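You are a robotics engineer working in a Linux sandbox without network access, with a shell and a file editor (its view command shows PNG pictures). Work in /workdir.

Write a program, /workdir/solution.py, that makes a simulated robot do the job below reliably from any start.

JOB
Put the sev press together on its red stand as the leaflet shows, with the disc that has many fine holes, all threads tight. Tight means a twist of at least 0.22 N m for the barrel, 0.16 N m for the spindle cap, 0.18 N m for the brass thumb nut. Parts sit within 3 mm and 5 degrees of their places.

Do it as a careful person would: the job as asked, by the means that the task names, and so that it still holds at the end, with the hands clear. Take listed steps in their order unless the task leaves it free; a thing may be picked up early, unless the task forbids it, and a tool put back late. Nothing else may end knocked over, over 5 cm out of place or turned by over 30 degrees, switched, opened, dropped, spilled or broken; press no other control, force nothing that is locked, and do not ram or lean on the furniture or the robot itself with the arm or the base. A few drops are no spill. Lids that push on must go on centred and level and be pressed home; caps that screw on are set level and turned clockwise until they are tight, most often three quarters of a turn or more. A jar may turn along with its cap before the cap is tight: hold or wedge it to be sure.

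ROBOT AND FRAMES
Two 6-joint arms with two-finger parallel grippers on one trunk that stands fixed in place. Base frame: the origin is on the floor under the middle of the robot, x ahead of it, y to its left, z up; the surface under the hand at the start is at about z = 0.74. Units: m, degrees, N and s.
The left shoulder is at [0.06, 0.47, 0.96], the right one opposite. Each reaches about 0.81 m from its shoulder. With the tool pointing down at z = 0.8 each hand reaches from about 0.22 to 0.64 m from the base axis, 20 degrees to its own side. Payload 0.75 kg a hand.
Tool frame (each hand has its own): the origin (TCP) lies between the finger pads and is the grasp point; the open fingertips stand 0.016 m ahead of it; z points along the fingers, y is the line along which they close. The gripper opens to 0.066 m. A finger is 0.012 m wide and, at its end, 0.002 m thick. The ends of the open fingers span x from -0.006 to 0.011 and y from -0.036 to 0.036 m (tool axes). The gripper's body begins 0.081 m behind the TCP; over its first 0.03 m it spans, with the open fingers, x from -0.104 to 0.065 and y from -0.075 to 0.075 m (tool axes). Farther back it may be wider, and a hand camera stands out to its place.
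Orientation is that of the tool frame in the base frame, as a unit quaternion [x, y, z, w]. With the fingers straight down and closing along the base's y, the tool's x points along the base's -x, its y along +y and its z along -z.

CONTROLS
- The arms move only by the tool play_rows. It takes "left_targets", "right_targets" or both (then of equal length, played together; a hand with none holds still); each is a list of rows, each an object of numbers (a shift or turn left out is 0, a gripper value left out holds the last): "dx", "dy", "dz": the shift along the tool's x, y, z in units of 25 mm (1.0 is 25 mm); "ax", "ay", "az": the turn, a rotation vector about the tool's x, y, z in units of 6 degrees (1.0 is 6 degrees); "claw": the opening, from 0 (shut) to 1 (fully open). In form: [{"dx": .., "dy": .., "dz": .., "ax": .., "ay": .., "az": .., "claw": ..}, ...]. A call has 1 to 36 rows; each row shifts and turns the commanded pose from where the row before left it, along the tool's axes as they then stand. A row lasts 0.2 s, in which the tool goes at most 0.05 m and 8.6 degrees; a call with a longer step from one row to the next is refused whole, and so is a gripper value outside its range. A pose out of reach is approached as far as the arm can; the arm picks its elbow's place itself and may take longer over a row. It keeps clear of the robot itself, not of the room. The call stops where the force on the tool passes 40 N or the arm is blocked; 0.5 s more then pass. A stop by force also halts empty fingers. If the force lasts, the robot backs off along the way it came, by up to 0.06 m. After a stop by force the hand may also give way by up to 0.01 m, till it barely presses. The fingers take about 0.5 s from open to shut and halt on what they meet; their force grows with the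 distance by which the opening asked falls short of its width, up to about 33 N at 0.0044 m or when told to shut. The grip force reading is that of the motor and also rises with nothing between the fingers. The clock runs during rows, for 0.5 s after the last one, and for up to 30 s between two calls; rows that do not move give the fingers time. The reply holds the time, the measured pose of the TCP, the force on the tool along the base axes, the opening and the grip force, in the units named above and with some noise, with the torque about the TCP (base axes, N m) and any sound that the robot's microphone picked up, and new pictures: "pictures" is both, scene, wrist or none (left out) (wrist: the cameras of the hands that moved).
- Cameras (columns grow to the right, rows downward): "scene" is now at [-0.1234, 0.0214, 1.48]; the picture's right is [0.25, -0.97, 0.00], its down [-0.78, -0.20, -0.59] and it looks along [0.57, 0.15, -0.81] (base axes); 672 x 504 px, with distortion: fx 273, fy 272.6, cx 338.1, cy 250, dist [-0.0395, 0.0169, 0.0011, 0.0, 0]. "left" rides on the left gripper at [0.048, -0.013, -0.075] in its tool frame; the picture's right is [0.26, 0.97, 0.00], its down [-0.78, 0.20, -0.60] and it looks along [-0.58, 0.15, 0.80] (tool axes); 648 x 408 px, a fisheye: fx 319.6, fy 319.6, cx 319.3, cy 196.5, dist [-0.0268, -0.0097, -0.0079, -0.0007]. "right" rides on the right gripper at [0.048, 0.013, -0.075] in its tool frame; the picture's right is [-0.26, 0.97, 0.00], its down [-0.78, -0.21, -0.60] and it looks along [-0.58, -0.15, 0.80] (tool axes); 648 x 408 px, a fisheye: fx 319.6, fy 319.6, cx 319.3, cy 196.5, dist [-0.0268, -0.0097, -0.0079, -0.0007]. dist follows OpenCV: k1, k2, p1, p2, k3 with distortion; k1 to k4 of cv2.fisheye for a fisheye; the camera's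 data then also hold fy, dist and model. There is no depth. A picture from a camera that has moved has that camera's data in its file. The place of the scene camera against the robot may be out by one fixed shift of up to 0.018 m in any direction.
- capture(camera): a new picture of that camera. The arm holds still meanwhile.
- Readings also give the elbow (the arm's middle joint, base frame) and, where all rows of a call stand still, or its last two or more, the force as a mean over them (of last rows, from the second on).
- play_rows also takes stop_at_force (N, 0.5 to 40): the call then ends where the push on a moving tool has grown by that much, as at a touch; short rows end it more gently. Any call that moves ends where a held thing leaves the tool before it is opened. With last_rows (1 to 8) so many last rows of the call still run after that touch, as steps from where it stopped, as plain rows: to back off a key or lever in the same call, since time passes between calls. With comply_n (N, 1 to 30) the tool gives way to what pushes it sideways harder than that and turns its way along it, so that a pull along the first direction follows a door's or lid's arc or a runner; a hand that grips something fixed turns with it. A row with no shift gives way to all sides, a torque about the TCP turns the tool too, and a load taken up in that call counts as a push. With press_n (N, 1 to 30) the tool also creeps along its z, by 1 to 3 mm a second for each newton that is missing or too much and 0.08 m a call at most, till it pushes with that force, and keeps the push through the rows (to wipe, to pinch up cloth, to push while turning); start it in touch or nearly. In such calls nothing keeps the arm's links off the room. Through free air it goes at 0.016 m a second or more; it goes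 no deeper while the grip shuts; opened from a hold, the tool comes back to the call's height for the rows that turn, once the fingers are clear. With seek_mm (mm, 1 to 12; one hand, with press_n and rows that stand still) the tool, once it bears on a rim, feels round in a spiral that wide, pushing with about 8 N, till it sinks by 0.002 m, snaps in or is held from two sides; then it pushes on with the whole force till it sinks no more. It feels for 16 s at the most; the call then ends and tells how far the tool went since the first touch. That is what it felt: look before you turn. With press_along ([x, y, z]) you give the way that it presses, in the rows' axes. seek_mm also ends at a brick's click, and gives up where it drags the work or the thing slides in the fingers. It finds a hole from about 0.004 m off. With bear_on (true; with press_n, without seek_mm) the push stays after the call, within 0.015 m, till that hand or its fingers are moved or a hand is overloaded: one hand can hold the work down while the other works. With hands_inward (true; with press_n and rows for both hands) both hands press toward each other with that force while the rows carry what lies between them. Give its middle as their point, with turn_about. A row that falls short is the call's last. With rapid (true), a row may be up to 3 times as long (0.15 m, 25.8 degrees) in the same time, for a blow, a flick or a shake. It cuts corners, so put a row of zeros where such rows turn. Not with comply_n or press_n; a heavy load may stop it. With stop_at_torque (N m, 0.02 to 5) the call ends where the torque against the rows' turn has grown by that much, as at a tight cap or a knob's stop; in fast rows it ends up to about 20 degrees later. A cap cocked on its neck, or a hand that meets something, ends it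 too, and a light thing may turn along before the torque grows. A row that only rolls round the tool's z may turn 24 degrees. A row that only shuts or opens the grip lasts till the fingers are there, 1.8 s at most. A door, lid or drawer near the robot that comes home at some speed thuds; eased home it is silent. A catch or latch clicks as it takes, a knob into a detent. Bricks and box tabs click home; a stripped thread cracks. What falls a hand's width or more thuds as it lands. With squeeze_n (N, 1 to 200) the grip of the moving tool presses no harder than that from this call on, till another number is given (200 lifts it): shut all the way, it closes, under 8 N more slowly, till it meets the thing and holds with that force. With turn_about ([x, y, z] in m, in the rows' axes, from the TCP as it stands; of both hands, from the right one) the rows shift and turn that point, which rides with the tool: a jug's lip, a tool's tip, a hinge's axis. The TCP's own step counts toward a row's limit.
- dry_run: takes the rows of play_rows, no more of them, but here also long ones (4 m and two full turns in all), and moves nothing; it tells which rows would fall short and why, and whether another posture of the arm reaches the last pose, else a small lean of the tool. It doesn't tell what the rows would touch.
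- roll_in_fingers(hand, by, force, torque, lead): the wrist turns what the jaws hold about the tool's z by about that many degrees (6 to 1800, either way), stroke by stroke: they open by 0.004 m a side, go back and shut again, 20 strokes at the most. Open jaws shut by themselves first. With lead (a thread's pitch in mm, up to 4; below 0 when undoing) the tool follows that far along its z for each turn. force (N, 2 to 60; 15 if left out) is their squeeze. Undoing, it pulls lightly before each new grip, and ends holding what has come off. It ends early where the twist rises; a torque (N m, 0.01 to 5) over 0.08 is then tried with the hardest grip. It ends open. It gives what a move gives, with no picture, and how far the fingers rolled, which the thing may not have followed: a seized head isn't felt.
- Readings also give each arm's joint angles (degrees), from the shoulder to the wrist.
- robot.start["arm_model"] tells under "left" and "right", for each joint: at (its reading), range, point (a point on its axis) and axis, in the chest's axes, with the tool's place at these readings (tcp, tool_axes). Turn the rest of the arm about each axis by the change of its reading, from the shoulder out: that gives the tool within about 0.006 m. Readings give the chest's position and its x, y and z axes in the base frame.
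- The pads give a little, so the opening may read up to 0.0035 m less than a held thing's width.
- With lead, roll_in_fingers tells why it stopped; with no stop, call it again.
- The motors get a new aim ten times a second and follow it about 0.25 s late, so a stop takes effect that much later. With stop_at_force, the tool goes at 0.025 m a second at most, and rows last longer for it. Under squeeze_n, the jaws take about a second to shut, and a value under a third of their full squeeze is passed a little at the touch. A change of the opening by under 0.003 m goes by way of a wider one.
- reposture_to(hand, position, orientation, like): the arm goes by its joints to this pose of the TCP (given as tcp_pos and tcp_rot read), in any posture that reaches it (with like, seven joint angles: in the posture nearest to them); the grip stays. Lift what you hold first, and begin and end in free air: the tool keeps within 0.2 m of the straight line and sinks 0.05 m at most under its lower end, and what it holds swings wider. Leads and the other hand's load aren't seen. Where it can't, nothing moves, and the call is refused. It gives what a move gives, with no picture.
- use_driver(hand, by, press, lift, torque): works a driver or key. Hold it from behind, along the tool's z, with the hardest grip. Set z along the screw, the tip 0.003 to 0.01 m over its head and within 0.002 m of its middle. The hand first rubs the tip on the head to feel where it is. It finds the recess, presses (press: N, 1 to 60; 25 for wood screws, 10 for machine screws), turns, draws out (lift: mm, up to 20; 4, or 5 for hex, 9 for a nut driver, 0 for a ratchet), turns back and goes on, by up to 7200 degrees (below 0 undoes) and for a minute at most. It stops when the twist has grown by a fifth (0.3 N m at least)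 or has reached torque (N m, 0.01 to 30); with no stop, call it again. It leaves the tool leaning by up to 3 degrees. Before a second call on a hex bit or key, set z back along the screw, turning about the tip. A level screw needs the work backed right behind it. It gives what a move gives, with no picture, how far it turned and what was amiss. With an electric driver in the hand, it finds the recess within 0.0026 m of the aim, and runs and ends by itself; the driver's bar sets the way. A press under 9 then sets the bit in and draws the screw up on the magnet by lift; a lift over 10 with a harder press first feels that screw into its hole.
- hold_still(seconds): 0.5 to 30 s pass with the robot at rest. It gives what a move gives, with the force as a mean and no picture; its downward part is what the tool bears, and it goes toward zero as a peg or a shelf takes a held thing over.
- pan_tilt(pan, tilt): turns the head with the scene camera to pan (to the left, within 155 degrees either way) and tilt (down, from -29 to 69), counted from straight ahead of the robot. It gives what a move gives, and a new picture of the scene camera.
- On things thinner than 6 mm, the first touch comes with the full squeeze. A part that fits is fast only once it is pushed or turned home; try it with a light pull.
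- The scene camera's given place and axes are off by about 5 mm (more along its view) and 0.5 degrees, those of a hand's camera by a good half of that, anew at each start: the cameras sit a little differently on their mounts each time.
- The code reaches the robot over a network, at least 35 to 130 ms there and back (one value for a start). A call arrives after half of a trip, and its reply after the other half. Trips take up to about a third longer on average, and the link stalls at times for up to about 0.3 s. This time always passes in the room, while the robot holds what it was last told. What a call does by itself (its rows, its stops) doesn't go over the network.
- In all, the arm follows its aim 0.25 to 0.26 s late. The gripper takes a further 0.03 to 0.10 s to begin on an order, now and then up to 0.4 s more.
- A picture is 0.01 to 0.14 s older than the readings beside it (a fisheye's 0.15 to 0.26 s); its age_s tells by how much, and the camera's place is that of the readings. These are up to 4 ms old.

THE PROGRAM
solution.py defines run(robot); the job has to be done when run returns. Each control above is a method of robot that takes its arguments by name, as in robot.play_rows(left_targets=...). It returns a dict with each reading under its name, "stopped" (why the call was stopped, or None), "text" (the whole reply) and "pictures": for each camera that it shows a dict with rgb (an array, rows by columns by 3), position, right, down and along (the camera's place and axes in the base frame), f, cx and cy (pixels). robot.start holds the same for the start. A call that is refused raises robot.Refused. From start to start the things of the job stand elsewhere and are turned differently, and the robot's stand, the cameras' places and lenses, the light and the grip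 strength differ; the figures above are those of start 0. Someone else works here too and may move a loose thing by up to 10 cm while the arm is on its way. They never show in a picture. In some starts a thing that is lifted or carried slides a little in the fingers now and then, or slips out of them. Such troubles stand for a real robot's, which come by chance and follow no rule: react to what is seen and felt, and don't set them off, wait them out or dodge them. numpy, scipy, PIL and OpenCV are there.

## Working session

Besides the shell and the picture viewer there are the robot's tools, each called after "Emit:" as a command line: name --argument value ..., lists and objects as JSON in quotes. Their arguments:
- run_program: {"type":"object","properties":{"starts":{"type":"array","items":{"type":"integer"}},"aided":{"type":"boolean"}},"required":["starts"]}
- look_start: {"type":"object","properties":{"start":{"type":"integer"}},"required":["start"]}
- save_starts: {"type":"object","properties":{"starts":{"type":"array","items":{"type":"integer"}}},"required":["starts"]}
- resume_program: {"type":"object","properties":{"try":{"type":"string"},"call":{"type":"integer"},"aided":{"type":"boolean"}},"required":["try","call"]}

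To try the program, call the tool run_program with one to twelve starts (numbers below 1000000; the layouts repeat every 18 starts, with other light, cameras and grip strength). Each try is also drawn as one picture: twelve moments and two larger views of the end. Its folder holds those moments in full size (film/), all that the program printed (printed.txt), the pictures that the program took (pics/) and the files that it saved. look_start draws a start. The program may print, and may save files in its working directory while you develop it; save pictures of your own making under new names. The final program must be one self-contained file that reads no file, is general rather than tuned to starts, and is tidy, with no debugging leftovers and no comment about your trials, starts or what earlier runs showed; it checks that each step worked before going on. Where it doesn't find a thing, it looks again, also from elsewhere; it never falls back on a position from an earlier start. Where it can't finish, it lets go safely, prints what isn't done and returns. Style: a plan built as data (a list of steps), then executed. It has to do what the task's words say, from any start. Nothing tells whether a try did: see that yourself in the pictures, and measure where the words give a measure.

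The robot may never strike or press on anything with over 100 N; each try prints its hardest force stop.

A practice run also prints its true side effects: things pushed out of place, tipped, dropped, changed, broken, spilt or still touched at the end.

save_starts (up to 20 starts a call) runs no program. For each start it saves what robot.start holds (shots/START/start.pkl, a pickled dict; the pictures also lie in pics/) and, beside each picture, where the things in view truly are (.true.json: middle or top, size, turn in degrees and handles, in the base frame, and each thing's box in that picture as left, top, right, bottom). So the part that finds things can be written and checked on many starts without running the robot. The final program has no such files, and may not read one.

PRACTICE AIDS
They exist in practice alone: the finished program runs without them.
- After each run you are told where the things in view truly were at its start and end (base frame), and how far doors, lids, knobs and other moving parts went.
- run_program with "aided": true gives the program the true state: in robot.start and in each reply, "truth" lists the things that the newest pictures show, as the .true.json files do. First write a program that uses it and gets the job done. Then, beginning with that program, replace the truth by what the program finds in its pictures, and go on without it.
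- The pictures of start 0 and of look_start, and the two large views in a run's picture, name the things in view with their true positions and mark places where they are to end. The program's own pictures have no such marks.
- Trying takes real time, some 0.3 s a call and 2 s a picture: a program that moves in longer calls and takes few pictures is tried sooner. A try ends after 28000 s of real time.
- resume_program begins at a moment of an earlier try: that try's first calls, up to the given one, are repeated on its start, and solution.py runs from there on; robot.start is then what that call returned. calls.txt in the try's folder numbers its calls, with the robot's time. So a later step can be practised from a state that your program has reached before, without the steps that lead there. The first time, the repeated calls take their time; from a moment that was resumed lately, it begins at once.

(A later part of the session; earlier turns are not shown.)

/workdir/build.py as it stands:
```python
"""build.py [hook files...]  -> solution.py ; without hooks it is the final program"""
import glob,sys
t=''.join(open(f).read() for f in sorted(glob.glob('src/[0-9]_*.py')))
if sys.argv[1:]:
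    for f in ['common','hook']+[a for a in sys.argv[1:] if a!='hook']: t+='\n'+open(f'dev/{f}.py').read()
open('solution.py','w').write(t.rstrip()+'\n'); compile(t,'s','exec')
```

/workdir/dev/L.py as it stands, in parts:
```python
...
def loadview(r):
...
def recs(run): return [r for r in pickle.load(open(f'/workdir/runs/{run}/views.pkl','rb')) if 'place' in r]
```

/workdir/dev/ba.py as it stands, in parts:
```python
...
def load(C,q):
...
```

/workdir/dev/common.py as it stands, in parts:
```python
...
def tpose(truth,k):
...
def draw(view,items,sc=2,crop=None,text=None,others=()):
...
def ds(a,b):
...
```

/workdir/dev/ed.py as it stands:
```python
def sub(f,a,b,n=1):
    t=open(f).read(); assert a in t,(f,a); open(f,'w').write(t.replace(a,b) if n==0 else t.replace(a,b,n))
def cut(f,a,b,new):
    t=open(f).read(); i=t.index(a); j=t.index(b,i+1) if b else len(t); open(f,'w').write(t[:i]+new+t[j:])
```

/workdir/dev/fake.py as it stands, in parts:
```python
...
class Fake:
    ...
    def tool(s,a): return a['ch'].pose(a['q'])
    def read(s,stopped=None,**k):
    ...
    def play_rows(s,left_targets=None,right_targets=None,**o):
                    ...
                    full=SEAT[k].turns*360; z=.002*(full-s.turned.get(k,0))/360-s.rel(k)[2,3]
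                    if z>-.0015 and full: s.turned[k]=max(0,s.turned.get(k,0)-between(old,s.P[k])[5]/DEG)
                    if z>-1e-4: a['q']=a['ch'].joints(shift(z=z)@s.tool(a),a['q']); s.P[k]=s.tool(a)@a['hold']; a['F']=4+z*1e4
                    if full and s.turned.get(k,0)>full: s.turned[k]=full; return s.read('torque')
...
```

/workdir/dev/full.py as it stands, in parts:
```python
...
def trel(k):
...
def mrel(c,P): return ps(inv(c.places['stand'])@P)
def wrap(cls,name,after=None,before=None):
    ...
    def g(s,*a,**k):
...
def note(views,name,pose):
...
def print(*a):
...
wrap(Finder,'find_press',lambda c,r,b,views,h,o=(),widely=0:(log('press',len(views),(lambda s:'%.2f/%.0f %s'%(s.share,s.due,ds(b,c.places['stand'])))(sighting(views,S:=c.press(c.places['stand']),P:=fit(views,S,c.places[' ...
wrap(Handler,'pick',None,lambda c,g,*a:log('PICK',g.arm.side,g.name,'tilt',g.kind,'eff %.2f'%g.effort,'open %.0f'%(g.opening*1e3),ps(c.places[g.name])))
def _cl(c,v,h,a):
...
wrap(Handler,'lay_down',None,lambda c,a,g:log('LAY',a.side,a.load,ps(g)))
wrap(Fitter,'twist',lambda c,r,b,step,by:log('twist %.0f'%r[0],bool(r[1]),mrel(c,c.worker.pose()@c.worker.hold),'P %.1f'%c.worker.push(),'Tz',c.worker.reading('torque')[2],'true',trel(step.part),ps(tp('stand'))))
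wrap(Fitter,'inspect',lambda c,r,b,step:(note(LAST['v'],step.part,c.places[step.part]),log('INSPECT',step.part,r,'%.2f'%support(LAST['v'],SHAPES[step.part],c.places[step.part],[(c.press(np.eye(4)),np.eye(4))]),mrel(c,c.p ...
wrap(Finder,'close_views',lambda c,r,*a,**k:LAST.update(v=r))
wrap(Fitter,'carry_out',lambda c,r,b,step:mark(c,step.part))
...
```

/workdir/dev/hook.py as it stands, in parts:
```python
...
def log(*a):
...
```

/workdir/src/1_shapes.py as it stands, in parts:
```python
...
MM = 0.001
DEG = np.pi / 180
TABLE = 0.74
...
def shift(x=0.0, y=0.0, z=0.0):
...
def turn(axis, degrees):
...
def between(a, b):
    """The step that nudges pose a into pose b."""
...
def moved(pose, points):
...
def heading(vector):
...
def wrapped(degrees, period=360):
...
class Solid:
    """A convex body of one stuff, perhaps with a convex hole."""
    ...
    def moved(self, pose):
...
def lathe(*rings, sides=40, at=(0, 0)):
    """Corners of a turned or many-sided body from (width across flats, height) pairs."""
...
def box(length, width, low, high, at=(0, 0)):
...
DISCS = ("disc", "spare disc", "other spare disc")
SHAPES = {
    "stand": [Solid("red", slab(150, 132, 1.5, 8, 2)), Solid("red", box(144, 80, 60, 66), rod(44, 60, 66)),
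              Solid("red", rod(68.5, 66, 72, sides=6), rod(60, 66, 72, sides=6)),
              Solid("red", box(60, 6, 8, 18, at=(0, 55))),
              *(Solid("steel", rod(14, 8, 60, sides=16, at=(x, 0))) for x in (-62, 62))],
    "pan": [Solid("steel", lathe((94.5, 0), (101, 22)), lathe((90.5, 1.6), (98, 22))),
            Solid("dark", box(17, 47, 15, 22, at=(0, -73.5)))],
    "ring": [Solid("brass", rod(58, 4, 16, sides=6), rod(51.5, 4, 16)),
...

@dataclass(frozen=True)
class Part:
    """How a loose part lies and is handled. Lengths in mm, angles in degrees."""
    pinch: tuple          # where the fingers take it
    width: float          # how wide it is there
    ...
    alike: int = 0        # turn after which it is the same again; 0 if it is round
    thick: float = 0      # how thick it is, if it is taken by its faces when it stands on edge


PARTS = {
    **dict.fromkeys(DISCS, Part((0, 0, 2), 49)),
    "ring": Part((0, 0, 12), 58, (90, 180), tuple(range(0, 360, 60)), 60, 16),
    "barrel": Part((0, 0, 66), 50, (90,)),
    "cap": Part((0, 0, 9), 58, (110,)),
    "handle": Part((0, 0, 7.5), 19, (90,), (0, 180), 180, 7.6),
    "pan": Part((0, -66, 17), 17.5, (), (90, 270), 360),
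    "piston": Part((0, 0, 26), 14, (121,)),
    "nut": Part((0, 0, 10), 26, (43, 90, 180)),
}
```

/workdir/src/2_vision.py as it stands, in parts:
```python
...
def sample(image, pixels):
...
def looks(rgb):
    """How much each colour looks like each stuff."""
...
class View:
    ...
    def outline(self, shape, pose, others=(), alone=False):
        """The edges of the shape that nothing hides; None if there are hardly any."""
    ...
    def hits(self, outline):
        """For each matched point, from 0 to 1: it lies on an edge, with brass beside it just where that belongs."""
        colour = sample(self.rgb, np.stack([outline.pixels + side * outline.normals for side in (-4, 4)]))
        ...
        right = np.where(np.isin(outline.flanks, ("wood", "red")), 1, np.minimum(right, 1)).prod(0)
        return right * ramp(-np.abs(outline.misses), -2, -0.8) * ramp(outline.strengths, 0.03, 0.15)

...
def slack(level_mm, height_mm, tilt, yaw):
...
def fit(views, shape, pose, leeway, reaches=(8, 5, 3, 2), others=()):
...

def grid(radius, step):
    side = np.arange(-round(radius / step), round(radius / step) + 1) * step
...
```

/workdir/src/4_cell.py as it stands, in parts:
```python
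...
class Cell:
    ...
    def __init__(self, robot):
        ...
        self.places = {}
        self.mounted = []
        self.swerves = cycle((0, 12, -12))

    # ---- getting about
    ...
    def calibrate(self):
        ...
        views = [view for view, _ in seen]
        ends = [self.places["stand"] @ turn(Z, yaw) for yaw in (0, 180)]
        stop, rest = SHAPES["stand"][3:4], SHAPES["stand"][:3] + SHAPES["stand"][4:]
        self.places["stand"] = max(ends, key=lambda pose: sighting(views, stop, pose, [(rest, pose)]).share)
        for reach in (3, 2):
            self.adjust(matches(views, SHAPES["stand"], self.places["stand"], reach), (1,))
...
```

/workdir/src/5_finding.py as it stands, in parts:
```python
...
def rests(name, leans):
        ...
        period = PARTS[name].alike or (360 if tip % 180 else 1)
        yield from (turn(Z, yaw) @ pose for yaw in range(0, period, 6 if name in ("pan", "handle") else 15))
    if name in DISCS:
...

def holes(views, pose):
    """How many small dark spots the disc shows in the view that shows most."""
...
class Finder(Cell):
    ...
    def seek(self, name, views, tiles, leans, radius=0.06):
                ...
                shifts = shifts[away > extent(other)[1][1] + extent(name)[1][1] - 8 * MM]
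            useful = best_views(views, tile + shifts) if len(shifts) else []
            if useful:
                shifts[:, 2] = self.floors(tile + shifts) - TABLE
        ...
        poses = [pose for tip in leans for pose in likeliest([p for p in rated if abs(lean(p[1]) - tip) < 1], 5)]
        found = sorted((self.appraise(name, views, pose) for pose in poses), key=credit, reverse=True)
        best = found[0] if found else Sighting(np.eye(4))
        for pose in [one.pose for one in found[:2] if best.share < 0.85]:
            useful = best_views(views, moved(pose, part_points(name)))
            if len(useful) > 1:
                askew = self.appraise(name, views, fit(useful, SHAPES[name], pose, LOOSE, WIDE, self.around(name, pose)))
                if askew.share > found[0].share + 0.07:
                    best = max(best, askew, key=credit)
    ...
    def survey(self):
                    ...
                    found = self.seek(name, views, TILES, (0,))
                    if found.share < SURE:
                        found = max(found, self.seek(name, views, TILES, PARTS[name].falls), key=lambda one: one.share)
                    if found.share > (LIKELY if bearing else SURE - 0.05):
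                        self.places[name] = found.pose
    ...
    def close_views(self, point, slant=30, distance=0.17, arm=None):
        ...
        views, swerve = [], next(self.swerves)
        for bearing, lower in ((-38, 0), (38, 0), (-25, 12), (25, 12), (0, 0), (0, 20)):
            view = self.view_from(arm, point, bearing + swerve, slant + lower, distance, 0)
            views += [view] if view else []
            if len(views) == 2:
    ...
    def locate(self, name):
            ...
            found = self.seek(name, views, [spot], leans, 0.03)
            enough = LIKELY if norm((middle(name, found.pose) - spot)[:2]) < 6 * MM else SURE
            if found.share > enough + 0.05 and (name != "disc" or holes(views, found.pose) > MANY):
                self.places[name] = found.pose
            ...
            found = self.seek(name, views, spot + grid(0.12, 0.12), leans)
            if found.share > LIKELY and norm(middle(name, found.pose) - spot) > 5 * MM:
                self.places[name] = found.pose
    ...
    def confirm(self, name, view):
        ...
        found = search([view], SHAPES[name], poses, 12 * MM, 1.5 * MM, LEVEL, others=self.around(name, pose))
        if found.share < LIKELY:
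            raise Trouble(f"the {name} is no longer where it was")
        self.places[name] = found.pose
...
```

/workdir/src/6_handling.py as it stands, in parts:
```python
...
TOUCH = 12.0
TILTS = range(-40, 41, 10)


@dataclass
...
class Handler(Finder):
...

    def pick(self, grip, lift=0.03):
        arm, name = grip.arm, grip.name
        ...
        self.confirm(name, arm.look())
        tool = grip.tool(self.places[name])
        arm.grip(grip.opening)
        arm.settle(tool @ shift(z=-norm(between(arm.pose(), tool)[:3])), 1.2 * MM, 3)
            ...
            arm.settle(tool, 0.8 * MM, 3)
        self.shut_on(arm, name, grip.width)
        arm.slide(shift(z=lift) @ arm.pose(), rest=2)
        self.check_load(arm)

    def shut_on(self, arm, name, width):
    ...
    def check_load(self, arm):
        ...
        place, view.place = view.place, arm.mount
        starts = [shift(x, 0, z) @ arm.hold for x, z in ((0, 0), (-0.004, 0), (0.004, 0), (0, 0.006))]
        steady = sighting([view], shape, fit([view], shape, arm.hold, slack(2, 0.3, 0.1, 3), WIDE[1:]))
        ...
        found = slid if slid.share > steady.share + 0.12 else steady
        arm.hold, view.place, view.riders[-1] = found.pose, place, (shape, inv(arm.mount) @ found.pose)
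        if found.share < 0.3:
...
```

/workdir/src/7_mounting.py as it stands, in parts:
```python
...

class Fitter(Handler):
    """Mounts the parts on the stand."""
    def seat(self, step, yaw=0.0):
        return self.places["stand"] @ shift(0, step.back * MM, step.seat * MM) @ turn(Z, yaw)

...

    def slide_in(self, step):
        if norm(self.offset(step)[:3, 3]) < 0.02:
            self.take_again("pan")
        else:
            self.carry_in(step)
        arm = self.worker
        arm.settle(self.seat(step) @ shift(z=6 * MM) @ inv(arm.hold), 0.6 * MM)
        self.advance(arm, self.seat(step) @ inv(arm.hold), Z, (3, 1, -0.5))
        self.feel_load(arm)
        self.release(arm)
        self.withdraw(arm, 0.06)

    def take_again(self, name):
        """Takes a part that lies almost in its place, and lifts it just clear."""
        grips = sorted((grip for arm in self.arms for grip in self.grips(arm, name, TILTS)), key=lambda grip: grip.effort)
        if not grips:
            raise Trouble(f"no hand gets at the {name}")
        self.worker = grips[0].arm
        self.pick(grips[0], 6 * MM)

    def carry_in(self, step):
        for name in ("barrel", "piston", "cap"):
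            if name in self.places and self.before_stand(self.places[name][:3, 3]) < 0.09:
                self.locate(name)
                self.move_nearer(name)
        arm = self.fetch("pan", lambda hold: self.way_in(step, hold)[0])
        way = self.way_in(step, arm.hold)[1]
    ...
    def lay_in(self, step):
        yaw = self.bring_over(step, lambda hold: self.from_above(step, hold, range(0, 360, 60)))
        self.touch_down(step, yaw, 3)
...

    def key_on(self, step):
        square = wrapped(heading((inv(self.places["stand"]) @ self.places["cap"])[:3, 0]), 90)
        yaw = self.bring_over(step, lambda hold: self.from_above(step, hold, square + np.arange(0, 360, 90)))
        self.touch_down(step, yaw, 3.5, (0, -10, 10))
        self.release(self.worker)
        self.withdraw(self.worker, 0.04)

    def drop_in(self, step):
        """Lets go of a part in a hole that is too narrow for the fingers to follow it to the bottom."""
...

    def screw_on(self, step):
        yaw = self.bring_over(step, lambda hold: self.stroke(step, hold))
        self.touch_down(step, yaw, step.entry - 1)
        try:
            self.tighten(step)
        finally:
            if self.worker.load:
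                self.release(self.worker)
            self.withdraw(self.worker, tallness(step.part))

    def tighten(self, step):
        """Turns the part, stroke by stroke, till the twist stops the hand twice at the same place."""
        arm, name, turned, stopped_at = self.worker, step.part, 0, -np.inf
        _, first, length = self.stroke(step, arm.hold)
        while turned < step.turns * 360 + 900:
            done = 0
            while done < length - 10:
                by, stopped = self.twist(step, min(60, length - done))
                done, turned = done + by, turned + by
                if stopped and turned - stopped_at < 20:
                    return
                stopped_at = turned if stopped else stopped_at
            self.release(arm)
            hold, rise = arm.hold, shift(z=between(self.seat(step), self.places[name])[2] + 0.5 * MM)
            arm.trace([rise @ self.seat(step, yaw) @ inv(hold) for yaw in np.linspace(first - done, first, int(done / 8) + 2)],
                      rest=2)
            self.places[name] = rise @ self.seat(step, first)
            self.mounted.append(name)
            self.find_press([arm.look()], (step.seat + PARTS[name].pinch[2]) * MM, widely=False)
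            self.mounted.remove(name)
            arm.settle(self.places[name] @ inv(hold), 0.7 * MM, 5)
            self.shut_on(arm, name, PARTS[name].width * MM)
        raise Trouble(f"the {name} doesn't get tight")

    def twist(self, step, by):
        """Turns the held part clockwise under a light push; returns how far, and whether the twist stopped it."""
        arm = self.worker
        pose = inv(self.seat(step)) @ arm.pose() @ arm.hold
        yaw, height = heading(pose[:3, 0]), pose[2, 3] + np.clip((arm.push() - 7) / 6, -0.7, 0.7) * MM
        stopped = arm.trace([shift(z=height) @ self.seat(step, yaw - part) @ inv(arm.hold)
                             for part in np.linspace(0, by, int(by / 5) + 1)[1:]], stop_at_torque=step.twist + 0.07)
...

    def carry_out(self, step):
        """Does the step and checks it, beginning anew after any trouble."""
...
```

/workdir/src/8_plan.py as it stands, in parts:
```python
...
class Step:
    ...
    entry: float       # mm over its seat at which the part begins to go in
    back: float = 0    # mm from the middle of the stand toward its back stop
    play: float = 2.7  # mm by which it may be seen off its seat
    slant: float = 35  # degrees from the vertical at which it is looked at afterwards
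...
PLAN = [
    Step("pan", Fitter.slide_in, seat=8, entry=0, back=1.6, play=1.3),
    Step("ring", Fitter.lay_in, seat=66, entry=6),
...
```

```bash
cd /workdir && cat dev/leaf.py; export OPENBLAS_NUM_THREADS=1; W=600 SC=1.5 python3 dev/show.py 015_start24:92-93,119-121,129-131 ; python3 -c "
import cv2; print(cv2.imread('/tmp/s.png').shape)"
```

```text
exec(open('/workdir/dev/L.py').read())
def panel(x0,s0,w,h,res,N=10):
    u,s=np.meshgrid(np.arange(x0,x0+w,res),np.arange(s0+h,s0,-res)); G=np.dstack([u,-96+s*136/297.9,s*265/297.9])*MM
    C=[]
    for r in ALL:
        L=tpose(r['truth'],'leaflet')
        if L is None or 'mount' not in r: continue
        c=moved(L,G.mean((0,1))); d=r['place'][:3,3]-c; n=L[:3,:3]@np.array([0,-.89,.456])
        if angle(-d,r['place'][:3,2])<45: C.append((d@n/norm(d)**3,r,L))
    C.sort(key=lambda c:-c[0]); ims=[]
    for q,r,L in C[:150]:
        v=loadview(r); px=v.project(moved(L,G))
        if sample(v.free(),px).mean()>.995:
            ims.append(cv2.remap(cv2.imdecode(r['shot']['rgb'],1)[...,::-1].astype(np.float32),px.astype(np.float32),None,cv2.INTER_LANCZOS4))
            if len(ims)==N: break
    print(len(ims),q); ref=ims[0]; acc=[]
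    for im in ims:
        try:
            cc,W=cv2.findTransformECC(ref[...,1].copy(),im[...,1].copy(),np.eye(3,dtype=np.float32),cv2.MOTION_HOMOGRAPHY,(3,80,1e-5),None,9)
            if cc>.95: acc.append(cv2.warpPerspective(im,W,im.shape[1::-1],flags=cv2.WARP_INVERSE_MAP|1,borderMode=1)/np.percentile(im,85))
        except Exception: pass
    a=np.mean(acc,0); a=a+1.0*(a-cv2.GaussianBlur(a,(0,0),.8/res)); print(len(acc))
    return (np.clip(a,0,1)**.6*255).astype(np.uint8)
ALL=[r for run in ('013_start34','015_start23','015_start32','015_start33') for r in recs(run) if r['n']<400]
a=panel(110,0,100,100,.125); b=panel(-105,185,100,100,.125)
cv2.imwrite('/tmp/above.png',a); cv2.imwrite('/tmp/s.png',np.hstack([a,b]))
(600, 1800, 3)
```

```bash
cd /workdir && cat > /tmp/e.py <<'EOF'
exec(open('dev/ed.py').read())
f='src/1_shapes.py'
sub(f,'''lathe((94.5, 0), (101, 22)), lathe((90.5, 1.6), (98, 22))),
            Solid("dark", box(17, 47, 15, 22, at=(0, -73.5)))]''','''lathe((93, 0), (101, 22)), lathe((90, 2.4), (97.6, 22))),
            Solid("dark", box(17.4, 48, 15, 22, at=(0, -74)))]''')
sub(f,'''    thick: float = 0      # how thick it is, if it is taken by its faces when it stands on edge
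''','''    thick: float = 0      # how thick it is, if it is taken by its faces when it stands on edge
    shows: float = 0.52   # the share of its outline that pictures show at the least
''')
cut(f,'PARTS = {','\n}','''PARTS = {
    **dict.fromkeys(DISCS, Part((0, 0, 2), 49, shows=0.6)),
    "ring": Part((0, 0, 12), 58, (90, 180), tuple(range(0, 360, 60)), 60, 16),
    "barrel": Part((0, 0, 66), 50, (90,), shows=0.44),
    "cap": Part((0, 0, 9), 58, (110,)),
    "handle": Part((0, 0, 7.5), 19, (90,), (0, 180), 180, 7.6, shows=0.47),
    "pan": Part((0, -66, 17), 17.5, (), (90, 270), 360),
    "piston": Part((0, 0, 26), 14, (121,), shows=0.58),
    "nut": Part((0, 0, 10), 26, (43, 90, 180)),''')
f='src/2_vision.py'
sub(f,'''def grid(radius, step):''','''def best_turn(views, shape, key, pose, yaws, others=()):
    """The pose turned about its own axis so that one solid of the shape, the key, shows best."""
    rest = shape[:key] + shape[key + 1:]
    return max((pose @ turn(Z, yaw) for yaw in yaws),
               key=lambda turned: sighting(views, [shape[key]], turned, [(rest, turned), *others]).share)


def grid(radius, step):''')
f='src/4_cell.py'
cut(f,'        ends = [self.places["stand"] @ turn','        for reach in (3, 2)','''        self.places["stand"] = best_turn(views, SHAPES["stand"], BACK_STOP, self.places["stand"], (0, 180))
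''')
sub('src/1_shapes.py','''

@dataclass(frozen=True)
class Part:''','''BACK_STOP, PAN_HANDLE, SQUARE = 3, 1, 4  # places of these solids in their shapes


@dataclass(frozen=True)
class Part:''')
EOF
python3 /tmp/e.py && cat > dev/g1.py <<'EOF'
"""re-run close seeks offline"""
exec(open('/workdir/dev/mock.py').read().split("if __name__")[0]) if 0 else exec(open('/workdir/dev/L.py').read())
class R0: start=pickle.load(open('/workdir/shots/0/start.pkl','rb'))
def cellat(run,n):
    S=pickle.load(open(f'/workdir/runs/{run}/states.pkl','rb')); k=max(k for k in S if isinstance(k,int) and k<=n)
    c=Fitter(R0); c.__dict__.update(S[k]['cell'])
    for a,d in zip(c.arms,S[k]['arms']): a.__dict__.update(d)
    return c
def lines(run,key): return [l.split() for l in open(f'/workdir/runs/{run}/log.txt') if key in l]
RUNS=sorted(d.split('/')[-2] for d in glob.glob('/workdir/runs/0*/states.pkl') if d.split('/')[-2]>='012')
EOF
cat > /tmp/t.py <<'EOF'
exec(open('/workdir/dev/g1.py').read())
for run in RUNS:
    R=recs(run)
    for l in lines(run,'seek pan 2 1'):
        n=int(l[0]); c=cellat(run,n); rs=[r for r in R if r['n']<=n][-2:]; V=[loadview(r) for r in rs]
        T=c.places['stand']@inv(tpose(rs[-1]['truth'],'stand'))@tpose(rs[-1]['truth'],'pan')
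        f=c.seek('pan',V,[middle('pan',c.places['pan'])],(0,),.03); t=time.time()
        P=best_turn(V,SHAPES['pan'],1,f.pose,np.arange(0,360,1.5)); g=c.appraise('pan',V,P)
        print(run,n,'%.2f'%f.share,ds(T,f.pose),'%.2f'%g.share,ds(T,g.pose),'%.1f'%(time.time()-t))
EOF
export OPENBLAS_NUM_THREADS=1; python3 /tmp/t.py
```

```text
Traceback (most recent call last):
  File "/tmp/t.py", line 5, in <module>
    n=int(l[0]); c=cellat(run,n); rs=[r for r in R if r['n']<=n][-2:]; V=[loadview(r) for r in rs]
                   ~~~~~~^^^^^^^
  File "<string>", line 5, in cellat
ValueError: max() iterable argument is empty
```

```bash
cd /workdir && sed -i "s/>='012')/>='014')/" dev/g1.py; export OPENBLAS_NUM_THREADS=1; python3 /tmp/t.py
```

```text
014_start23 69 0.75 [-0.0 -1.6 1.5 | -0.0 0.0 0.1] 0.75 [0.0 -1.5 1.4 | -0.0 0.0 0.1] 0.8
014_start24 104 0.73 [-0.0 -0.2 0.6 | 0.0 0.0 -0.4] 0.73 [0.0 -0.1 0.5 | 0.0 0.0 -0.5] 0.8
014_start32 67 0.68 [-1.2 0.2 2.5 | -0.0 0.0 -0.3] 0.67 [-1.3 0.2 2.7 | -0.0 0.0 -0.3] 0.8
014_start32 94 0.70 [0.2 0.7 1.7 | -0.0 0.0 -1.4] 0.68 [-0.6 1.1 2.6 | -0.0 0.0 -1.1] 0.8
014_start33 69 0.65 [1.6 -1.0 -3.3 | 0.0 -0.0 -12.9] 0.65 [1.6 -1.1 -3.7 | -0.0 -0.0 -0.6] 0.8
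015_start23 69 0.64 [-0.5 -0.1 2.3 | 0.0 0.0 -91.3] 0.70 [-0.5 -0.1 2.2 | -0.0 0.0 0.1] 0.8
015_start23 97 0.72 [0.0 -0.2 1.9 | -0.0 0.0 90.5] 0.77 [0.0 -0.2 1.8 | -0.0 0.0 0.2] 0.8
015_start24 67 0.73 [-0.3 -0.0 0.6 | 0.0 0.0 -0.6] 0.74 [-0.2 0.0 0.5 | 0.0 0.0 -0.6] 0.8
015_start32 67 0.72 [-0.9 0.5 2.2 | -0.0 0.0 -13.9] 0.75 [-0.9 0.5 2.3 | -0.0 0.0 0.5] 0.8
015_start33 69 0.63 [-0.4 1.0 0.1 | -0.0 -0.0 -10.7] 0.63 [-0.7 1.1 0.5 | -0.0 -0.0 -12.3] 0.8
015_start33 84 0.27 [70.3 -69.0 -2.7 | 0.0 0.0 -107.4] 0.27 [70.4 -69.7 -2.7 | 0.0 0.0 -107.9] 0.8
015_start33 88 0.34 [44.4 -81.8 -2.6 | -0.0 0.0 2.0] 0.35 [47.1 -82.4 -2.4 | 0.0 0.0 -44.5] 0.7
015_start33 110 0.30 [41.7 -83.7 -2.0 | -0.0 -0.0 172.3] 0.30 [41.6 -83.3 -1.8 | -0.0 -0.0 172.5] 0.7
```

```bash
cd /workdir && cat > /tmp/t.py <<'EOF'
exec(open('/workdir/dev/g1.py').read())
ims=[]
for run,n in (('015_start33',69),('015_start23',97)):
        R=recs(run); c=cellat(run,n); rs=[r for r in R if r['n']<=n][-2:]; V=[loadview(r) for r in rs]
        T=c.places['stand']@inv(tpose(rs[-1]['truth'],'stand'))@tpose(rs[-1]['truth'],'pan')
        T=c.appraise('pan',V,T).pose; S=SHAPES['pan']
        print([(y,'%.2f/%.0f'%((s:=sighting(V,S[1:],T@turn(Z,y),[(S[:1],T)])).share,s.due)) for y in np.arange(-15,6,1.5).tolist()])
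        ims+=[draw(v,[(S,T)],2,(450,450)) for v in V]
cv2.imwrite('/tmp/s.png',np.hstack(ims))
EOF
export OPENBLAS_NUM_THREADS=1; python3 /tmp/t.py
```

```text
[(-15.0, '0.19/61'), (-13.5, '0.20/62'), (-12.0, '0.26/65'), (-10.5, '0.32/69'), (-9.0, '0.36/66'), (-7.5, '0.27/69'), (-6.0, '0.21/70'), (-4.5, '0.17/70'), (-3.0, '0.18/71'), (-1.5, '0.22/70'), (0.0, '0.37/70'), (1.5, '0.25/69'), (3.0, '0.21/69'), (4.5, '0.17/69')]
[(-15.0, '0.13/62'), (-13.5, '0.11/71'), (-12.0, '0.10/71'), (-10.5, '0.09/64'), (-9.0, '0.09/64'), (-7.5, '0.12/64'), (-6.0, '0.14/63'), (-4.5, '0.17/64'), (-3.0, '0.21/64'), (-1.5, '0.31/64'), (0.0, '0.79/63'), (1.5, '0.32/63'), (3.0, '0.28/64'), (4.5, '0.23/64')]
```

View /tmp/s.png

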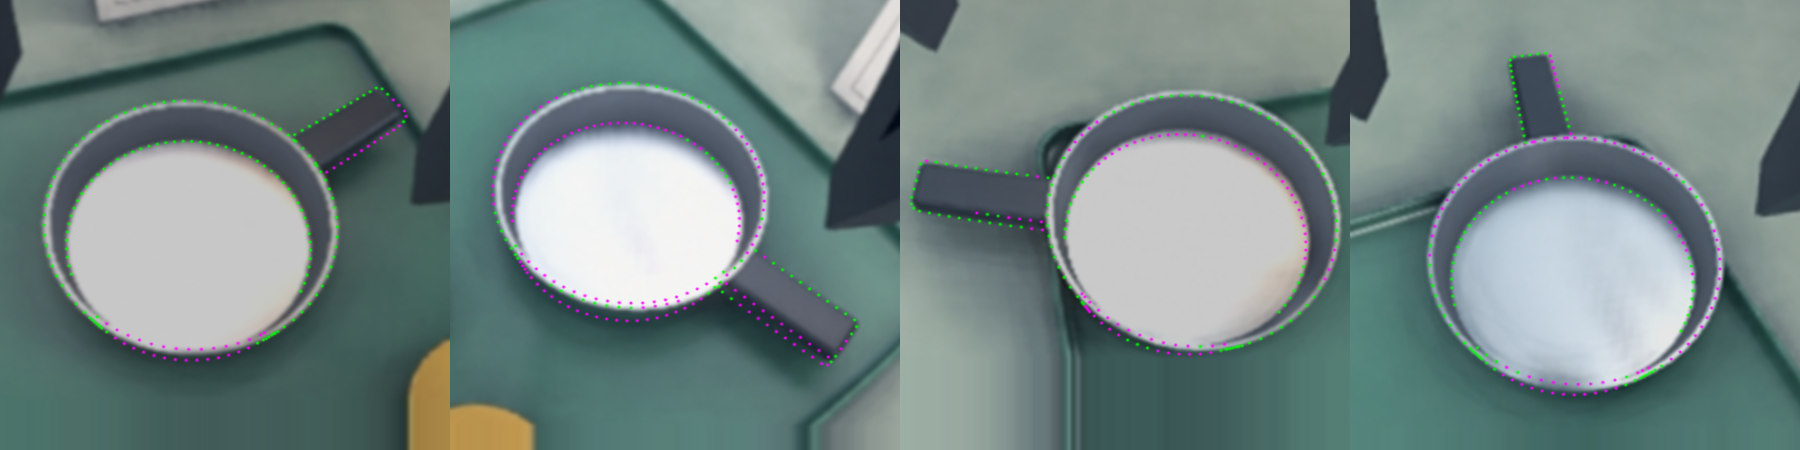

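```bash
cd /workdir && cat > /tmp/e.py <<'EOF'
exec(open('dev/ed.py').read())
f='src/2_vision.py'
cut(f,'''        """For each matched point, from 0 to 1''','''        return right * ramp''','''        """For each matched point, from 0 to 1: it lies on an edge, with the right colours on both sides."""
        colour = sample(self.rgb, np.stack([outline.pixels + side * outline.normals for side in (-4, 4)]))
        like = looks(colour)
        right = np.select([outline.flanks == stuff for stuff in ("brass", "dark", "wood", "red")],
                          [np.maximum(2 * like["brass"], colour.max(2) > self.white), 1.4 - 2 * like["green"], 1, 1],
                          1.5 - 1.5 * like["brass"]).clip(0, 1).prod(0)
''')
sub('src/1_shapes.py','lathe((93, 0), (101, 22))','lathe((91, 0), (101, 22))')
sub('src/1_shapes.py','lathe((90, 2.4), (97.6, 22))','lathe((89.6, 2.4), (97.6, 22))')
EOF
python3 /tmp/e.py; cat > /tmp/t.py <<'EOF'
exec(open('/workdir/dev/g1.py').read())
for run in RUNS:
    R=recs(run)
    for l in lines(run,'seek pan 2 1'):
        n=int(l[0]); c=cellat(run,n); rs=[r for r in R if r['n']<=n][-2:]; V=[loadview(r) for r in rs]
        T=c.places['stand']@inv(tpose(rs[-1]['truth'],'stand'))@tpose(rs[-1]['truth'],'pan')
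        f=c.seek('pan',V,[middle('pan',T)],(0,),.03); t=time.time(); S=SHAPES['pan']
        P=best_turn(V,SHAPES['pan'],1,f.pose,np.arange(0,360,1.)); g=c.appraise('pan',V,P)
        sc=[sighting(V,S[1:],P@turn(Z,y),[(S[:1],P)]).share for y in range(360)]
        print(run,n,'%.2f'%f.share,ds(T,f.pose),'%.2f'%g.share,ds(T,g.pose),'%.2f %.2f'%(sc[0],max(sc[5:-5])))
EOF
export OPENBLAS_NUM_THREADS=1; python3 /tmp/t.py
```

```text
014_start23 69 0.77 [-0.0 -1.6 1.6 | -0.0 0.0 0.1] 0.77 [0.0 -1.5 1.5 | -0.0 0.0 0.1] 0.61 0.18
014_start24 104 0.76 [-0.1 -0.2 0.7 | 0.0 0.0 -0.4] 0.76 [-0.0 -0.2 0.6 | 0.0 0.0 -0.4] 0.37 0.13
014_start32 67 0.61 [-1.1 0.2 2.5 | -0.0 0.0 -11.4] 0.67 [-1.3 0.2 2.7 | -0.0 0.0 -0.3] 0.28 0.13
014_start32 94 0.64 [-0.6 1.1 2.6 | -0.0 0.0 -11.7] 0.69 [-0.6 1.1 2.7 | -0.0 0.0 -1.2] 0.37 0.11
014_start33 69 0.62 [0.2 0.9 0.3 | -0.0 -0.0 -12.0] 0.68 [0.0 1.0 0.6 | -0.0 -0.0 -1.4] 0.41 0.15
015_start23 69 0.78 [-0.5 -0.1 2.3 | -0.0 0.0 0.2] 0.76 [-0.5 -0.1 2.3 | -0.0 0.0 0.2] 0.55 0.22
015_start23 97 0.84 [0.1 -0.2 1.8 | -0.0 0.0 0.3] 0.84 [0.2 -0.3 1.7 | -0.0 0.0 0.3] 0.63 0.25
015_start24 67 0.75 [-0.3 0.0 0.6 | 0.0 0.0 -0.6] 0.75 [-0.2 0.0 0.5 | 0.0 0.0 -0.6] 0.38 0.12
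015_start32 67 0.78 [-1.0 0.5 2.3 | -0.0 0.0 0.5] 0.77 [-1.0 0.6 2.5 | -0.0 -0.0 0.5] 0.39 0.12
015_start33 69 0.60 [-0.5 1.0 0.2 | -0.0 -0.0 -13.4] 0.68 [-0.6 1.1 0.4 | -0.0 -0.0 -1.4] 0.36 0.17
015_start33 84 0.61 [1.8 -0.2 -4.0 | 0.0 0.0 0.0] 0.65 [1.8 -0.3 -4.8 | 0.0 0.0 0.3] 0.46 0.14
015_start33 88 0.72 [0.8 -0.5 0.1 | 0.0 -0.0 -0.3] 0.75 [0.7 -0.6 0.4 | 0.0 -0.0 -3.6] 0.43 0.27
015_start33 110 0.53 [0.6 1.4 -2.9 | 0.0 0.0 52.9] 0.56 [-0.8 0.8 -3.0 | 0.0 0.0 1.0] 0.34 0.13
```

```bash
cd /workdir && cat > /tmp/e.py <<'EOF'
exec(open('dev/ed.py').read())
f='src/5_finding.py'
sub(f,'''6 if name in ("pan", "handle") else 15''','''6 if name == "handle" else 15''')
sub(f,'''            useful = best_views(views, tile + shifts) if len(shifts) else []
''','''            if "leaflet" in self.places:
                x, y, _ = moved(inv(self.places["leaflet"]), tile + shifts).T
                shifts = shifts[(y < extent("leaflet")[0][1]) | (np.abs(x) > extent("leaflet")[1][0])]
            useful = best_views(views, tile + shifts) if len(shifts) else []
''')
sub(f,'''        found = sorted((self.appraise(name, views, pose) for pose in poses), key=credit, reverse=True)
        best = found[0] if found else Sighting(np.eye(4))
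        for pose in [one.pose for one in found[:2] if best.share < 0.85]:
''','''        found = sorted((self.appraise(name, views, pose) for pose in poses), key=credit)[-2:]
        if name == "pan":
            found = [self.appraise(name, views, with_handle(views, one.pose)) for one in found]
        best = resting = max(found, key=credit, default=Sighting(np.eye(4)))
        for pose in [one.pose for one in found if resting.share < 0.85]:
''')
sub(f,'askew.share > found[0].share + 0.07','askew.share > resting.share + 0.07')
sub(f,'''def holes(views, pose):''','''def with_handle(views, pose):
    """The pan's pose, turned to where its handle shows."""
    return best_turn(best_views(views, moved(pose, part_points("pan"))), SHAPES["pan"], PAN_HANDLE, pose, range(360))


def holes(views, pose):''')
sub(f,'''                    if found.share < SURE:
                        found = max(found, self.seek(name, views, TILES, PARTS[name].falls), key=lambda one: one.share)
                    if found.share > (LIKELY if bearing else SURE - 0.05):''','''                    if found.share < PARTS[name].shows + 0.05:
                        found = max(found, self.seek(name, views, TILES, PARTS[name].falls), key=credit)
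                    if found.share > PARTS[name].shows - (0.12 if bearing else 0.04):''')
sub(f,'''            enough = LIKELY if norm((middle(name, found.pose) - spot)[:2]) < 6 * MM else SURE
            if found.share > enough + 0.05 and''','''            enough = PARTS[name].shows - 0.06 * (norm((middle(name, found.pose) - spot)[:2]) < 6 * MM)
            if found.share > enough and''')
sub(f,'''            if found.share > LIKELY and norm(middle(name, found.pose) - spot) > 5 * MM:''','''            if found.share > PARTS[name].shows - 0.1 and norm(middle(name, found.pose) - spot) > 5 * MM:''')
sub(f,'''        if found.share < LIKELY:
            raise Trouble(f"the {name} is no longer''','''        if found.share < PARTS[name].shows - 0.11:
            raise Trouble(f"the {name} is no longer''')
cut(f,'''        for bearing, lower in ((-38, 0)''','''            views += [view] if''','''        for lower, roll, bearing in product((0, 10, 20), (0, 160, -160), (-38, 38, 0)):
            view = self.view_from(arm, point, bearing + swerve, slant + lower, distance, roll)
''')
f='src/6_handling.py'
cut(f,'    def pick(self, grip, lift=0.03):','        tool = grip.tool(self.places[name])\n','''    def pick(self, grip):
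        arm, name = grip.arm, grip.name
        self.hover(grip)
        self.confirm(name, arm.look())
        arm.slide(grip.tool(self.places[name]) @ shift(z=-min(0.035, tallness(name) - 0.03)), rest=2)
        self.confirm(name, arm.look())
        self.take(grip)
        arm.slide(shift(z=0.03) @ arm.pose(), rest=2)
        self.check_load(arm)

    def hover(self, grip):
        self.park(self.other(grip.arm))
        self.travel(grip.arm, grip.tool(self.places[grip.name]) @ shift(z=-tallness(grip.name)), rest=2)

    def take(self, grip):
        arm, name = grip.arm, grip.name
''')
sub(f,'''        self.shut_on(arm, name, grip.width)
        arm.slide(shift(z=lift) @ arm.pose(), rest=2)
        self.check_load(arm)
''','''        self.shut_on(arm, name, grip.width)
''')
cut(f,'        starts = [shift(x, 0, z) @ arm.hold','        arm.hold, view.place, view.riders[-1]','''        others = [(other, inv(arm.pose()) @ at) for other, at in self.around(arm.load, arm.pose() @ arm.hold)]

        def fitted(start, leeway, reaches):
            return sighting([view], shape, fit([view], shape, start, leeway, reaches, others), others)

        found = steady = fitted(arm.hold, slack(2, 0.3, 0.1, 3), WIDE[1:])
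        for x, z in ((0, 0), (-0.004, 0), (0.004, 0), (0, 0.006)):
            slid = fitted(shift(x, 0, z) @ steady.pose, SLIDING, WIDE)
            if slid.share > max(found.share, steady.share + 0.12) and slid.seen > steady.seen:
                found = slid
''')
sub(f,'''TILTS = range(-40, 41, 10)
''','''TILTS = range(-40, 41, 10)
SLIDING = np.r_[4 * MM, 0.3 * MM, 4 * MM, 0.3 * DEG, 8 * DEG, 0.5 * DEG]  # how a part can shift between the pads
''')
f='src/4_cell.py'
sub(f,'''        self.mounted = []
''','''        self.mounted = []
        self.turned = {}
''')
f='src/7_mounting.py'
sub(f,'shift(0, step.back * MM, step.seat * MM)','shift(z=step.seat * MM)')
cut(f,'    def slide_in(self, step):','    def carry_in','''    def slide_in(self, step):
        if norm(self.offset(step)[:3, 3]) < 0.02:
            self.take_again(step)
        else:
            self.carry_in(step)
        arm = self.worker
        for height in (5, 1.2):
            arm.settle(self.seat(step) @ shift(z=height * MM) @ inv(arm.hold), 0.6 * MM)
        self.feel_load(arm)
        self.release(arm)
        self.withdraw(arm, 0.06)

    def take_again(self, step):
        """Takes a part that lies almost in its place."""
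        if self.measure(step)[0].share < LIKELY:
            self.locate(step.part)
            raise Trouble(f"the {step.part} was not where it was left")
        grips = [grip for arm in self.arms for grip in self.grips(arm, step.part, TILTS)]
        if not grips:
            raise Trouble(f"no hand gets at the {step.part}")
        grip = min(grips, key=lambda one: one.effort)
        self.worker = grip.arm
        self.hover(grip)
        self.take(grip)

''')
cut(f,'    def key_on(self, step):','        yaw = self.bring_over','''    def key_on(self, step):
        views = self.close_views(self.seat(step)[:3, 3], 25, 0.12, self.left)
        spindle = SHAPES["cap"][2:]
        for view in views:
            view.place = self.places["cap"] @ inv(fit([view], spindle, self.places["cap"], slack(3, 1, 0.01, 0.01))) @ view.place
        self.places["cap"] = best_turn(views, SHAPES["cap"], SQUARE, self.places["cap"], range(0, 90, 2))
        square = wrapped(heading((inv(self.places["stand"]) @ self.places["cap"])[:3, 0]), 90)
''')
cut(f,'    def screw_on(self, step):','    def carry_out','''    def screw_on(self, step):
        if step.part in self.turned:
            first = self.stroke(step, self.worker.hold)[1]
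            self.travel(self.worker, self.on_thread(step, first) @ inv(self.worker.hold) @ shift(z=-tallness(step.part)))
            self.regrip(step, [first])
        else:
            self.touch_down(step, self.bring_over(step, lambda hold: self.stroke(step, hold)), step.entry - 1)
            self.turned[step.part] = 0
        try:
            self.tighten(step)
        finally:
            if self.worker.load:
                self.release(self.worker)
            self.withdraw(self.worker, tallness(step.part))

    def on_thread(self, step, yaw):
        """Where the part is by the turns that it has had."""
        return shift(z=PITCH * max(0, step.turns - self.turned[step.part] / 360)) @ self.seat(step, yaw)

    def regrip(self, step, yaws):
        """Takes the open hand round the part by way of the yaws, and shuts it."""
        arm, name = self.worker, step.part
        arm.slide(self.on_thread(step, yaws[0]) @ inv(arm.hold)) if len(yaws) == 1 else \\
            arm.trace([self.on_thread(step, yaw) @ inv(arm.hold) for yaw in yaws], rest=2)
        self.find_press([arm.look()], (step.seat + PARTS[name].pinch[2]) * MM,
                        [(SHAPES[name], self.on_thread(step, 0))], widely=False)
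        self.places[name] = self.on_thread(step, yaws[-1])
        hold = arm.hold
        arm.settle(self.places[name] @ inv(hold), 0.6 * MM, 6)
        self.shut_on(arm, name, PARTS[name].width * MM)

    def tighten(self, step):
        """Turns the part, stroke by stroke, till the twist stops the hand twice at the same place."""
        arm, name, done, stopped_at = self.worker, step.part, 0, -np.inf
        hold = arm.hold
        _, first, length = self.stroke(step, hold)
        while self.turned[name] < step.turns * 360 + 900:
            if done > length - 10:
                self.release(arm)
                arm.hold = hold
                self.regrip(step, np.linspace(first - done, first, int(done / 8) + 2))
                done = 0
            by, stopped = self.twist(step, min(60, length - done))
            done += by
            self.turned[name] += by
            if stopped and self.turned[name] - stopped_at < 20:
                return
            stopped_at = self.turned[name] if stopped else stopped_at
        raise Trouble(f"the {name} doesn't get tight")

    def twist(self, step, by):
        """Turns the held part clockwise under a light push; returns how far, and whether the twist stopped it."""
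        arm = self.worker
        pose = inv(self.seat(step)) @ arm.pose() @ arm.hold
        yaw, height = heading(pose[:3, 0]), pose[2, 3]
        stopped = arm.trace([shift(z=height) @ self.seat(step, yaw - part) @ inv(arm.hold)
                             for part in np.linspace(0, by, int(by / 5) + 1)[1:]], stop_at_torque=step.twist + 0.07,
                            press_n=3, press_along=(-arm.hold[:3, 2]).tolist())
        self.feel_load(arm)
        return wrapped(yaw - heading((inv(self.seat(step)) @ arm.pose() @ arm.hold)[:3, 0])), stopped

    # ---- checking

    def measure(self, step):
        """Looks at the press from two sides and finds the part against it; returns the sighting and the views."""
        name, shape = step.part, SHAPES[step.part]
        yaw = heading(self.offset(step)[:3, 0])
        target = moved(self.seat(step, yaw), np.array(PARTS[name].pinch) * MM)
        views = self.close_views(target, step.slant, 0.19, self.left)
        self.find_press(views, target[2] - TABLE, [(shape, self.seat(step, yaw))])
        seat = self.seat(step, yaw)
        press = self.press(seat)
        for view in views:
            view.place = seat @ inv(fit([view], press, seat, slack(1, 1, 0.3, 0.3), others=[(shape, seat)])) @ view.place
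        if name == "piston":  # down in the barrel, only its stem shows plainly
            press, shape = press + shape[:1], shape[1:]
        seated, loose = (sighting(views, shape, fit(views, shape, seat, *how, [(press, seat)]), [(press, seat)])
                         for how in ((LEVEL, WIDE[2:]), (LOOSE, WIDE)))
        found = loose if loose.share > seated.share + 0.15 else seated
        self.places[name] = found.pose if found.share > LIKELY else seat
        return found, views

    def inspect(self, step):
        """True if the part is seen to sit in its place."""
        found, views = self.measure(step)
        seat = self.seat(step, 0 if step.part == "pan" else heading(self.offset(step)[:3, 0]))
        up = shift(z=PARTS[step.part].pinch[2] * MM)
        error = between(seat @ up, found.pose @ up)
        sits = found.share > LIKELY and norm(error[:3]) < step.play * MM and norm(error[3:]) < 4 * DEG
        if sits and step.part != "pan":
            self.places[step.part] = seat
        return sits and (step.part != "disc" or holes(views, seat) > MANY)

''')
sub(f,'''class Fitter(Handler):''','''PITCH = 2 * MM


class Fitter(Handler):''')
f='src/8_plan.py'
sub(f,'''    back: float = 0    # mm from the middle of the stand toward its back stop
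''','')
sub(f,'back=1.6, play=1.3','play=1.8')
f='dev/full.py'
sub(f,"wrap(Handler,'pick',None","wrap(Handler,'hover',None")
cut(f,"wrap(Fitter,'inspect'","wrap(Finder,'close_views'","""wrap(Fitter,'measure',lambda c,r,b,step:(note(r[1],step.part,r[0].pose),log('MEASURE',step.part,'%.2f/%.0f'%(r[0].share,r[0].due),mrel(c,r[0].pose),'true',trel(step.part),holes(r[1],r[0].pose) if step.part=='disc' else '')))
wrap(Fitter,'bring_over',None,lambda c,step,ch:step.part=='handle' and (log('SQUARE',mrel(c,c.places['cap']),trel('cap')),note(LAST['v'],'cap',c.places['cap'])))
""")
sub(f,"log('twist %.0f'%r[0]","log('twist %.0f/%.0f'%(r[0],c.turned[step.part])")
EOF
python3 /tmp/e.py; python3 build.py full; export OPENBLAS_NUM_THREADS=1; (python3 dev/fake.py 5 & python3 dev/fake.py 12; wait) 2>&1 | tail -30
```

```text
290 Trouble: the barrel doesn't get tight; trying again.
303 Trouble: the barrel doesn't get tight; trying again.
317 Trouble: the barrel doesn't get tight; trying again.
    print(f"Trouble: {trouble}; trying again.")
    ~~~~~^^^^^^^^^^^^^^^^^^^^^^^^^^^^^^^^^^^^^^
  File "/workdir/solution.py", line 1897, in print
    if NP[a]>=3 or sum(NP.values())>8: raise KeyError('dev stop')
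                                       ^^^^^^^^^^^^^^^^^^^^^^^^^^
KeyError: 'dev stop'

fake 5.0 cpu 133 barrel(-0.4 -0.4 5.2 y62.9 l0.1) piston(224.0 -33.0 -68.0 y0.0 l0.0) cap(392.0 5.0 -148.0 y-61.0 l0.0) handle(295.0 -64.0 -210.8 y-76.0 l0.0) nut(2.0 -108.0 -225.6 y42.0 l0.0)
291 Trouble: the barrel doesn't get tight; trying again.
304 Trouble: the barrel doesn't get tight; trying again.
318 Trouble: the barrel doesn't get tight; trying again.
    print(f"Trouble: {trouble}; trying again.")
    ~~~~~^^^^^^^^^^^^^^^^^^^^^^^^^^^^^^^^^^^^^^
  File "/workdir/solution.py", line 1897, in print
    if NP[a]>=3 or sum(NP.values())>8: raise KeyError('dev stop')
                                       ^^^^^^^^^^^^^^^^^^^^^^^^^^
KeyError: 'dev stop'

fake 12.0 cpu 138 barrel(-0.2 -0.0 5.2 y37.1 l0.2) piston(412.8 14.6 -72.0 y-39.0 l0.0) cap(256.4 18.4 -144.0 y-73.0 l0.0) handle(362.6 -116.2 -205.8 y159.0 l0.0) nut(129.8 -49.3 -221.6 y91.0 l0.0)
```

```bash
cd /workdir && cat > /tmp/e.py <<'EOF'
exec(open('dev/ed.py').read())
sub('dev/fake.py',"if z>-.0015 and full:","if (z>-.0015 or 'press_n' in o) and full:")
sub('dev/fake.py',"if z>-1e-4: a['q']","if z>-1e-4 or 'press_n' in o: a['aim']=a['ch'].joints(shift(z=z*('press_n' in o))@a['ch'].pose(a['aim']),a['aim']); a['q']")
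EOF
python3 /tmp/e.py; python3 build.py full; export OPENBLAS_NUM_THREADS=1; (python3 dev/fake.py 5 & python3 dev/fake.py 12; wait) 2>&1 | tail -30; grep "MEASURE\|SQUARE" runs/fake5/log.txt runs/fake12/log.txt | cut -c1-170
```

```text
305 The piston doesn't sit right; trying again.
389 Trouble: the piston is not to be found; trying again.
465 Trouble: the piston is not to be found; trying again.
541 Trouble: the piston is not to be found; trying again.
    print(f"Trouble: {trouble}; trying again.")
    ~~~~~^^^^^^^^^^^^^^^^^^^^^^^^^^^^^^^^^^^^^^
  File "/workdir/solution.py", line 1897, in print
    if NP[a]>=3 or sum(NP.values())>8: raise KeyError('dev stop')
                                       ^^^^^^^^^^^^^^^^^^^^^^^^^^
KeyError: 'dev stop'

fake 5.0 cpu 245 cap(392.0 5.0 -148.0 y-61.0 l0.0) handle(295.0 -64.0 -210.8 y-76.0 l0.0) nut(2.0 -108.0 -225.6 y42.0 l0.0)
335 The piston doesn't sit right; trying again.
495 Trouble: the piston is not to be found; trying again.
701 Trouble: the piston is not to be found; trying again.
907 Trouble: the piston is not to be found; trying again.
    print(f"Trouble: {trouble}; trying again.")
    ~~~~~^^^^^^^^^^^^^^^^^^^^^^^^^^^^^^^^^^^^^^
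  File "/workdir/solution.py", line 1897, in print
    if NP[a]>=3 or sum(NP.values())>8: raise KeyError('dev stop')
                                       ^^^^^^^^^^^^^^^^^^^^^^^^^^
KeyError: 'dev stop'

fake 12.0 cpu 442 cap(256.4 18.4 -144.0 y-73.0 l0.0) handle(362.6 -116.2 -205.8 y159.0 l0.0) nut(129.8 -49.3 -221.6 y91.0 l0.0)
runs/fake5/log.txt:103 192s MEASURE pan 0.79/177 (-0.2 0.1 8.2 y-0.0 l0.0) true (-0.1 -0.1 8.0 y0.0 t0) 
runs/fake5/log.txt:138 234s MEASURE ring 0.92/239 (0.1 0.1 65.9 y119.8 l0.0) true (0.0 0.0 66.0 y0.2 t0) 
runs/fake5/log.txt:167 275s MEASURE disc 0.75/21 (-0.3 0.5 70.3 y60.0 l0.0) true (0.0 0.0 70.0 y-30.0 t0) 44
runs/fake5/log.txt:266 456s MEASURE barrel 0.95/95 (-0.2 -0.1 71.9 y72.4 l0.0) true (-0.1 0.2 72.0 y-69.6 t0) 
runs/fake5/log.txt:305 503s MEASURE piston 0.11/12 (-0.4 -0.5 72.0 y119.9 l0.0) true (0.0 0.0 72.0 y29.9 t0) 
runs/fake12/log.txt:103 186s MEASURE pan 0.84/169 (-0.2 0.1 8.2 y0.0 l0.0) true (-0.1 0.0 8.0 y0.0 t0) 
runs/fake12/log.txt:138 228s MEASURE ring 0.91/209 (0.1 0.1 66.0 y120.0 l0.0) true (0.0 0.0 66.0 y-60.1 t0) 
runs/fake12/log.txt:167 269s MEASURE disc 0.76/21 (-0.3 0.5 70.3 y60.0 l0.0) true (0.0 0.0 70.0 y-12.2 t0) 44
runs/fake12/log.txt:266 455s MEASURE barrel 0.91/96 (-0.1 -0.2 71.6 y65.3 l0.0) true (-0.1 -0.3 72.0 y-95.4 t0) 
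runs/fake12/log.txt:335 563s MEASURE piston 0.27/17 (3.9 4.1 75.4 y100.3 l7.4) true (0.0 0.0 72.0 y26.0 t0) 
```

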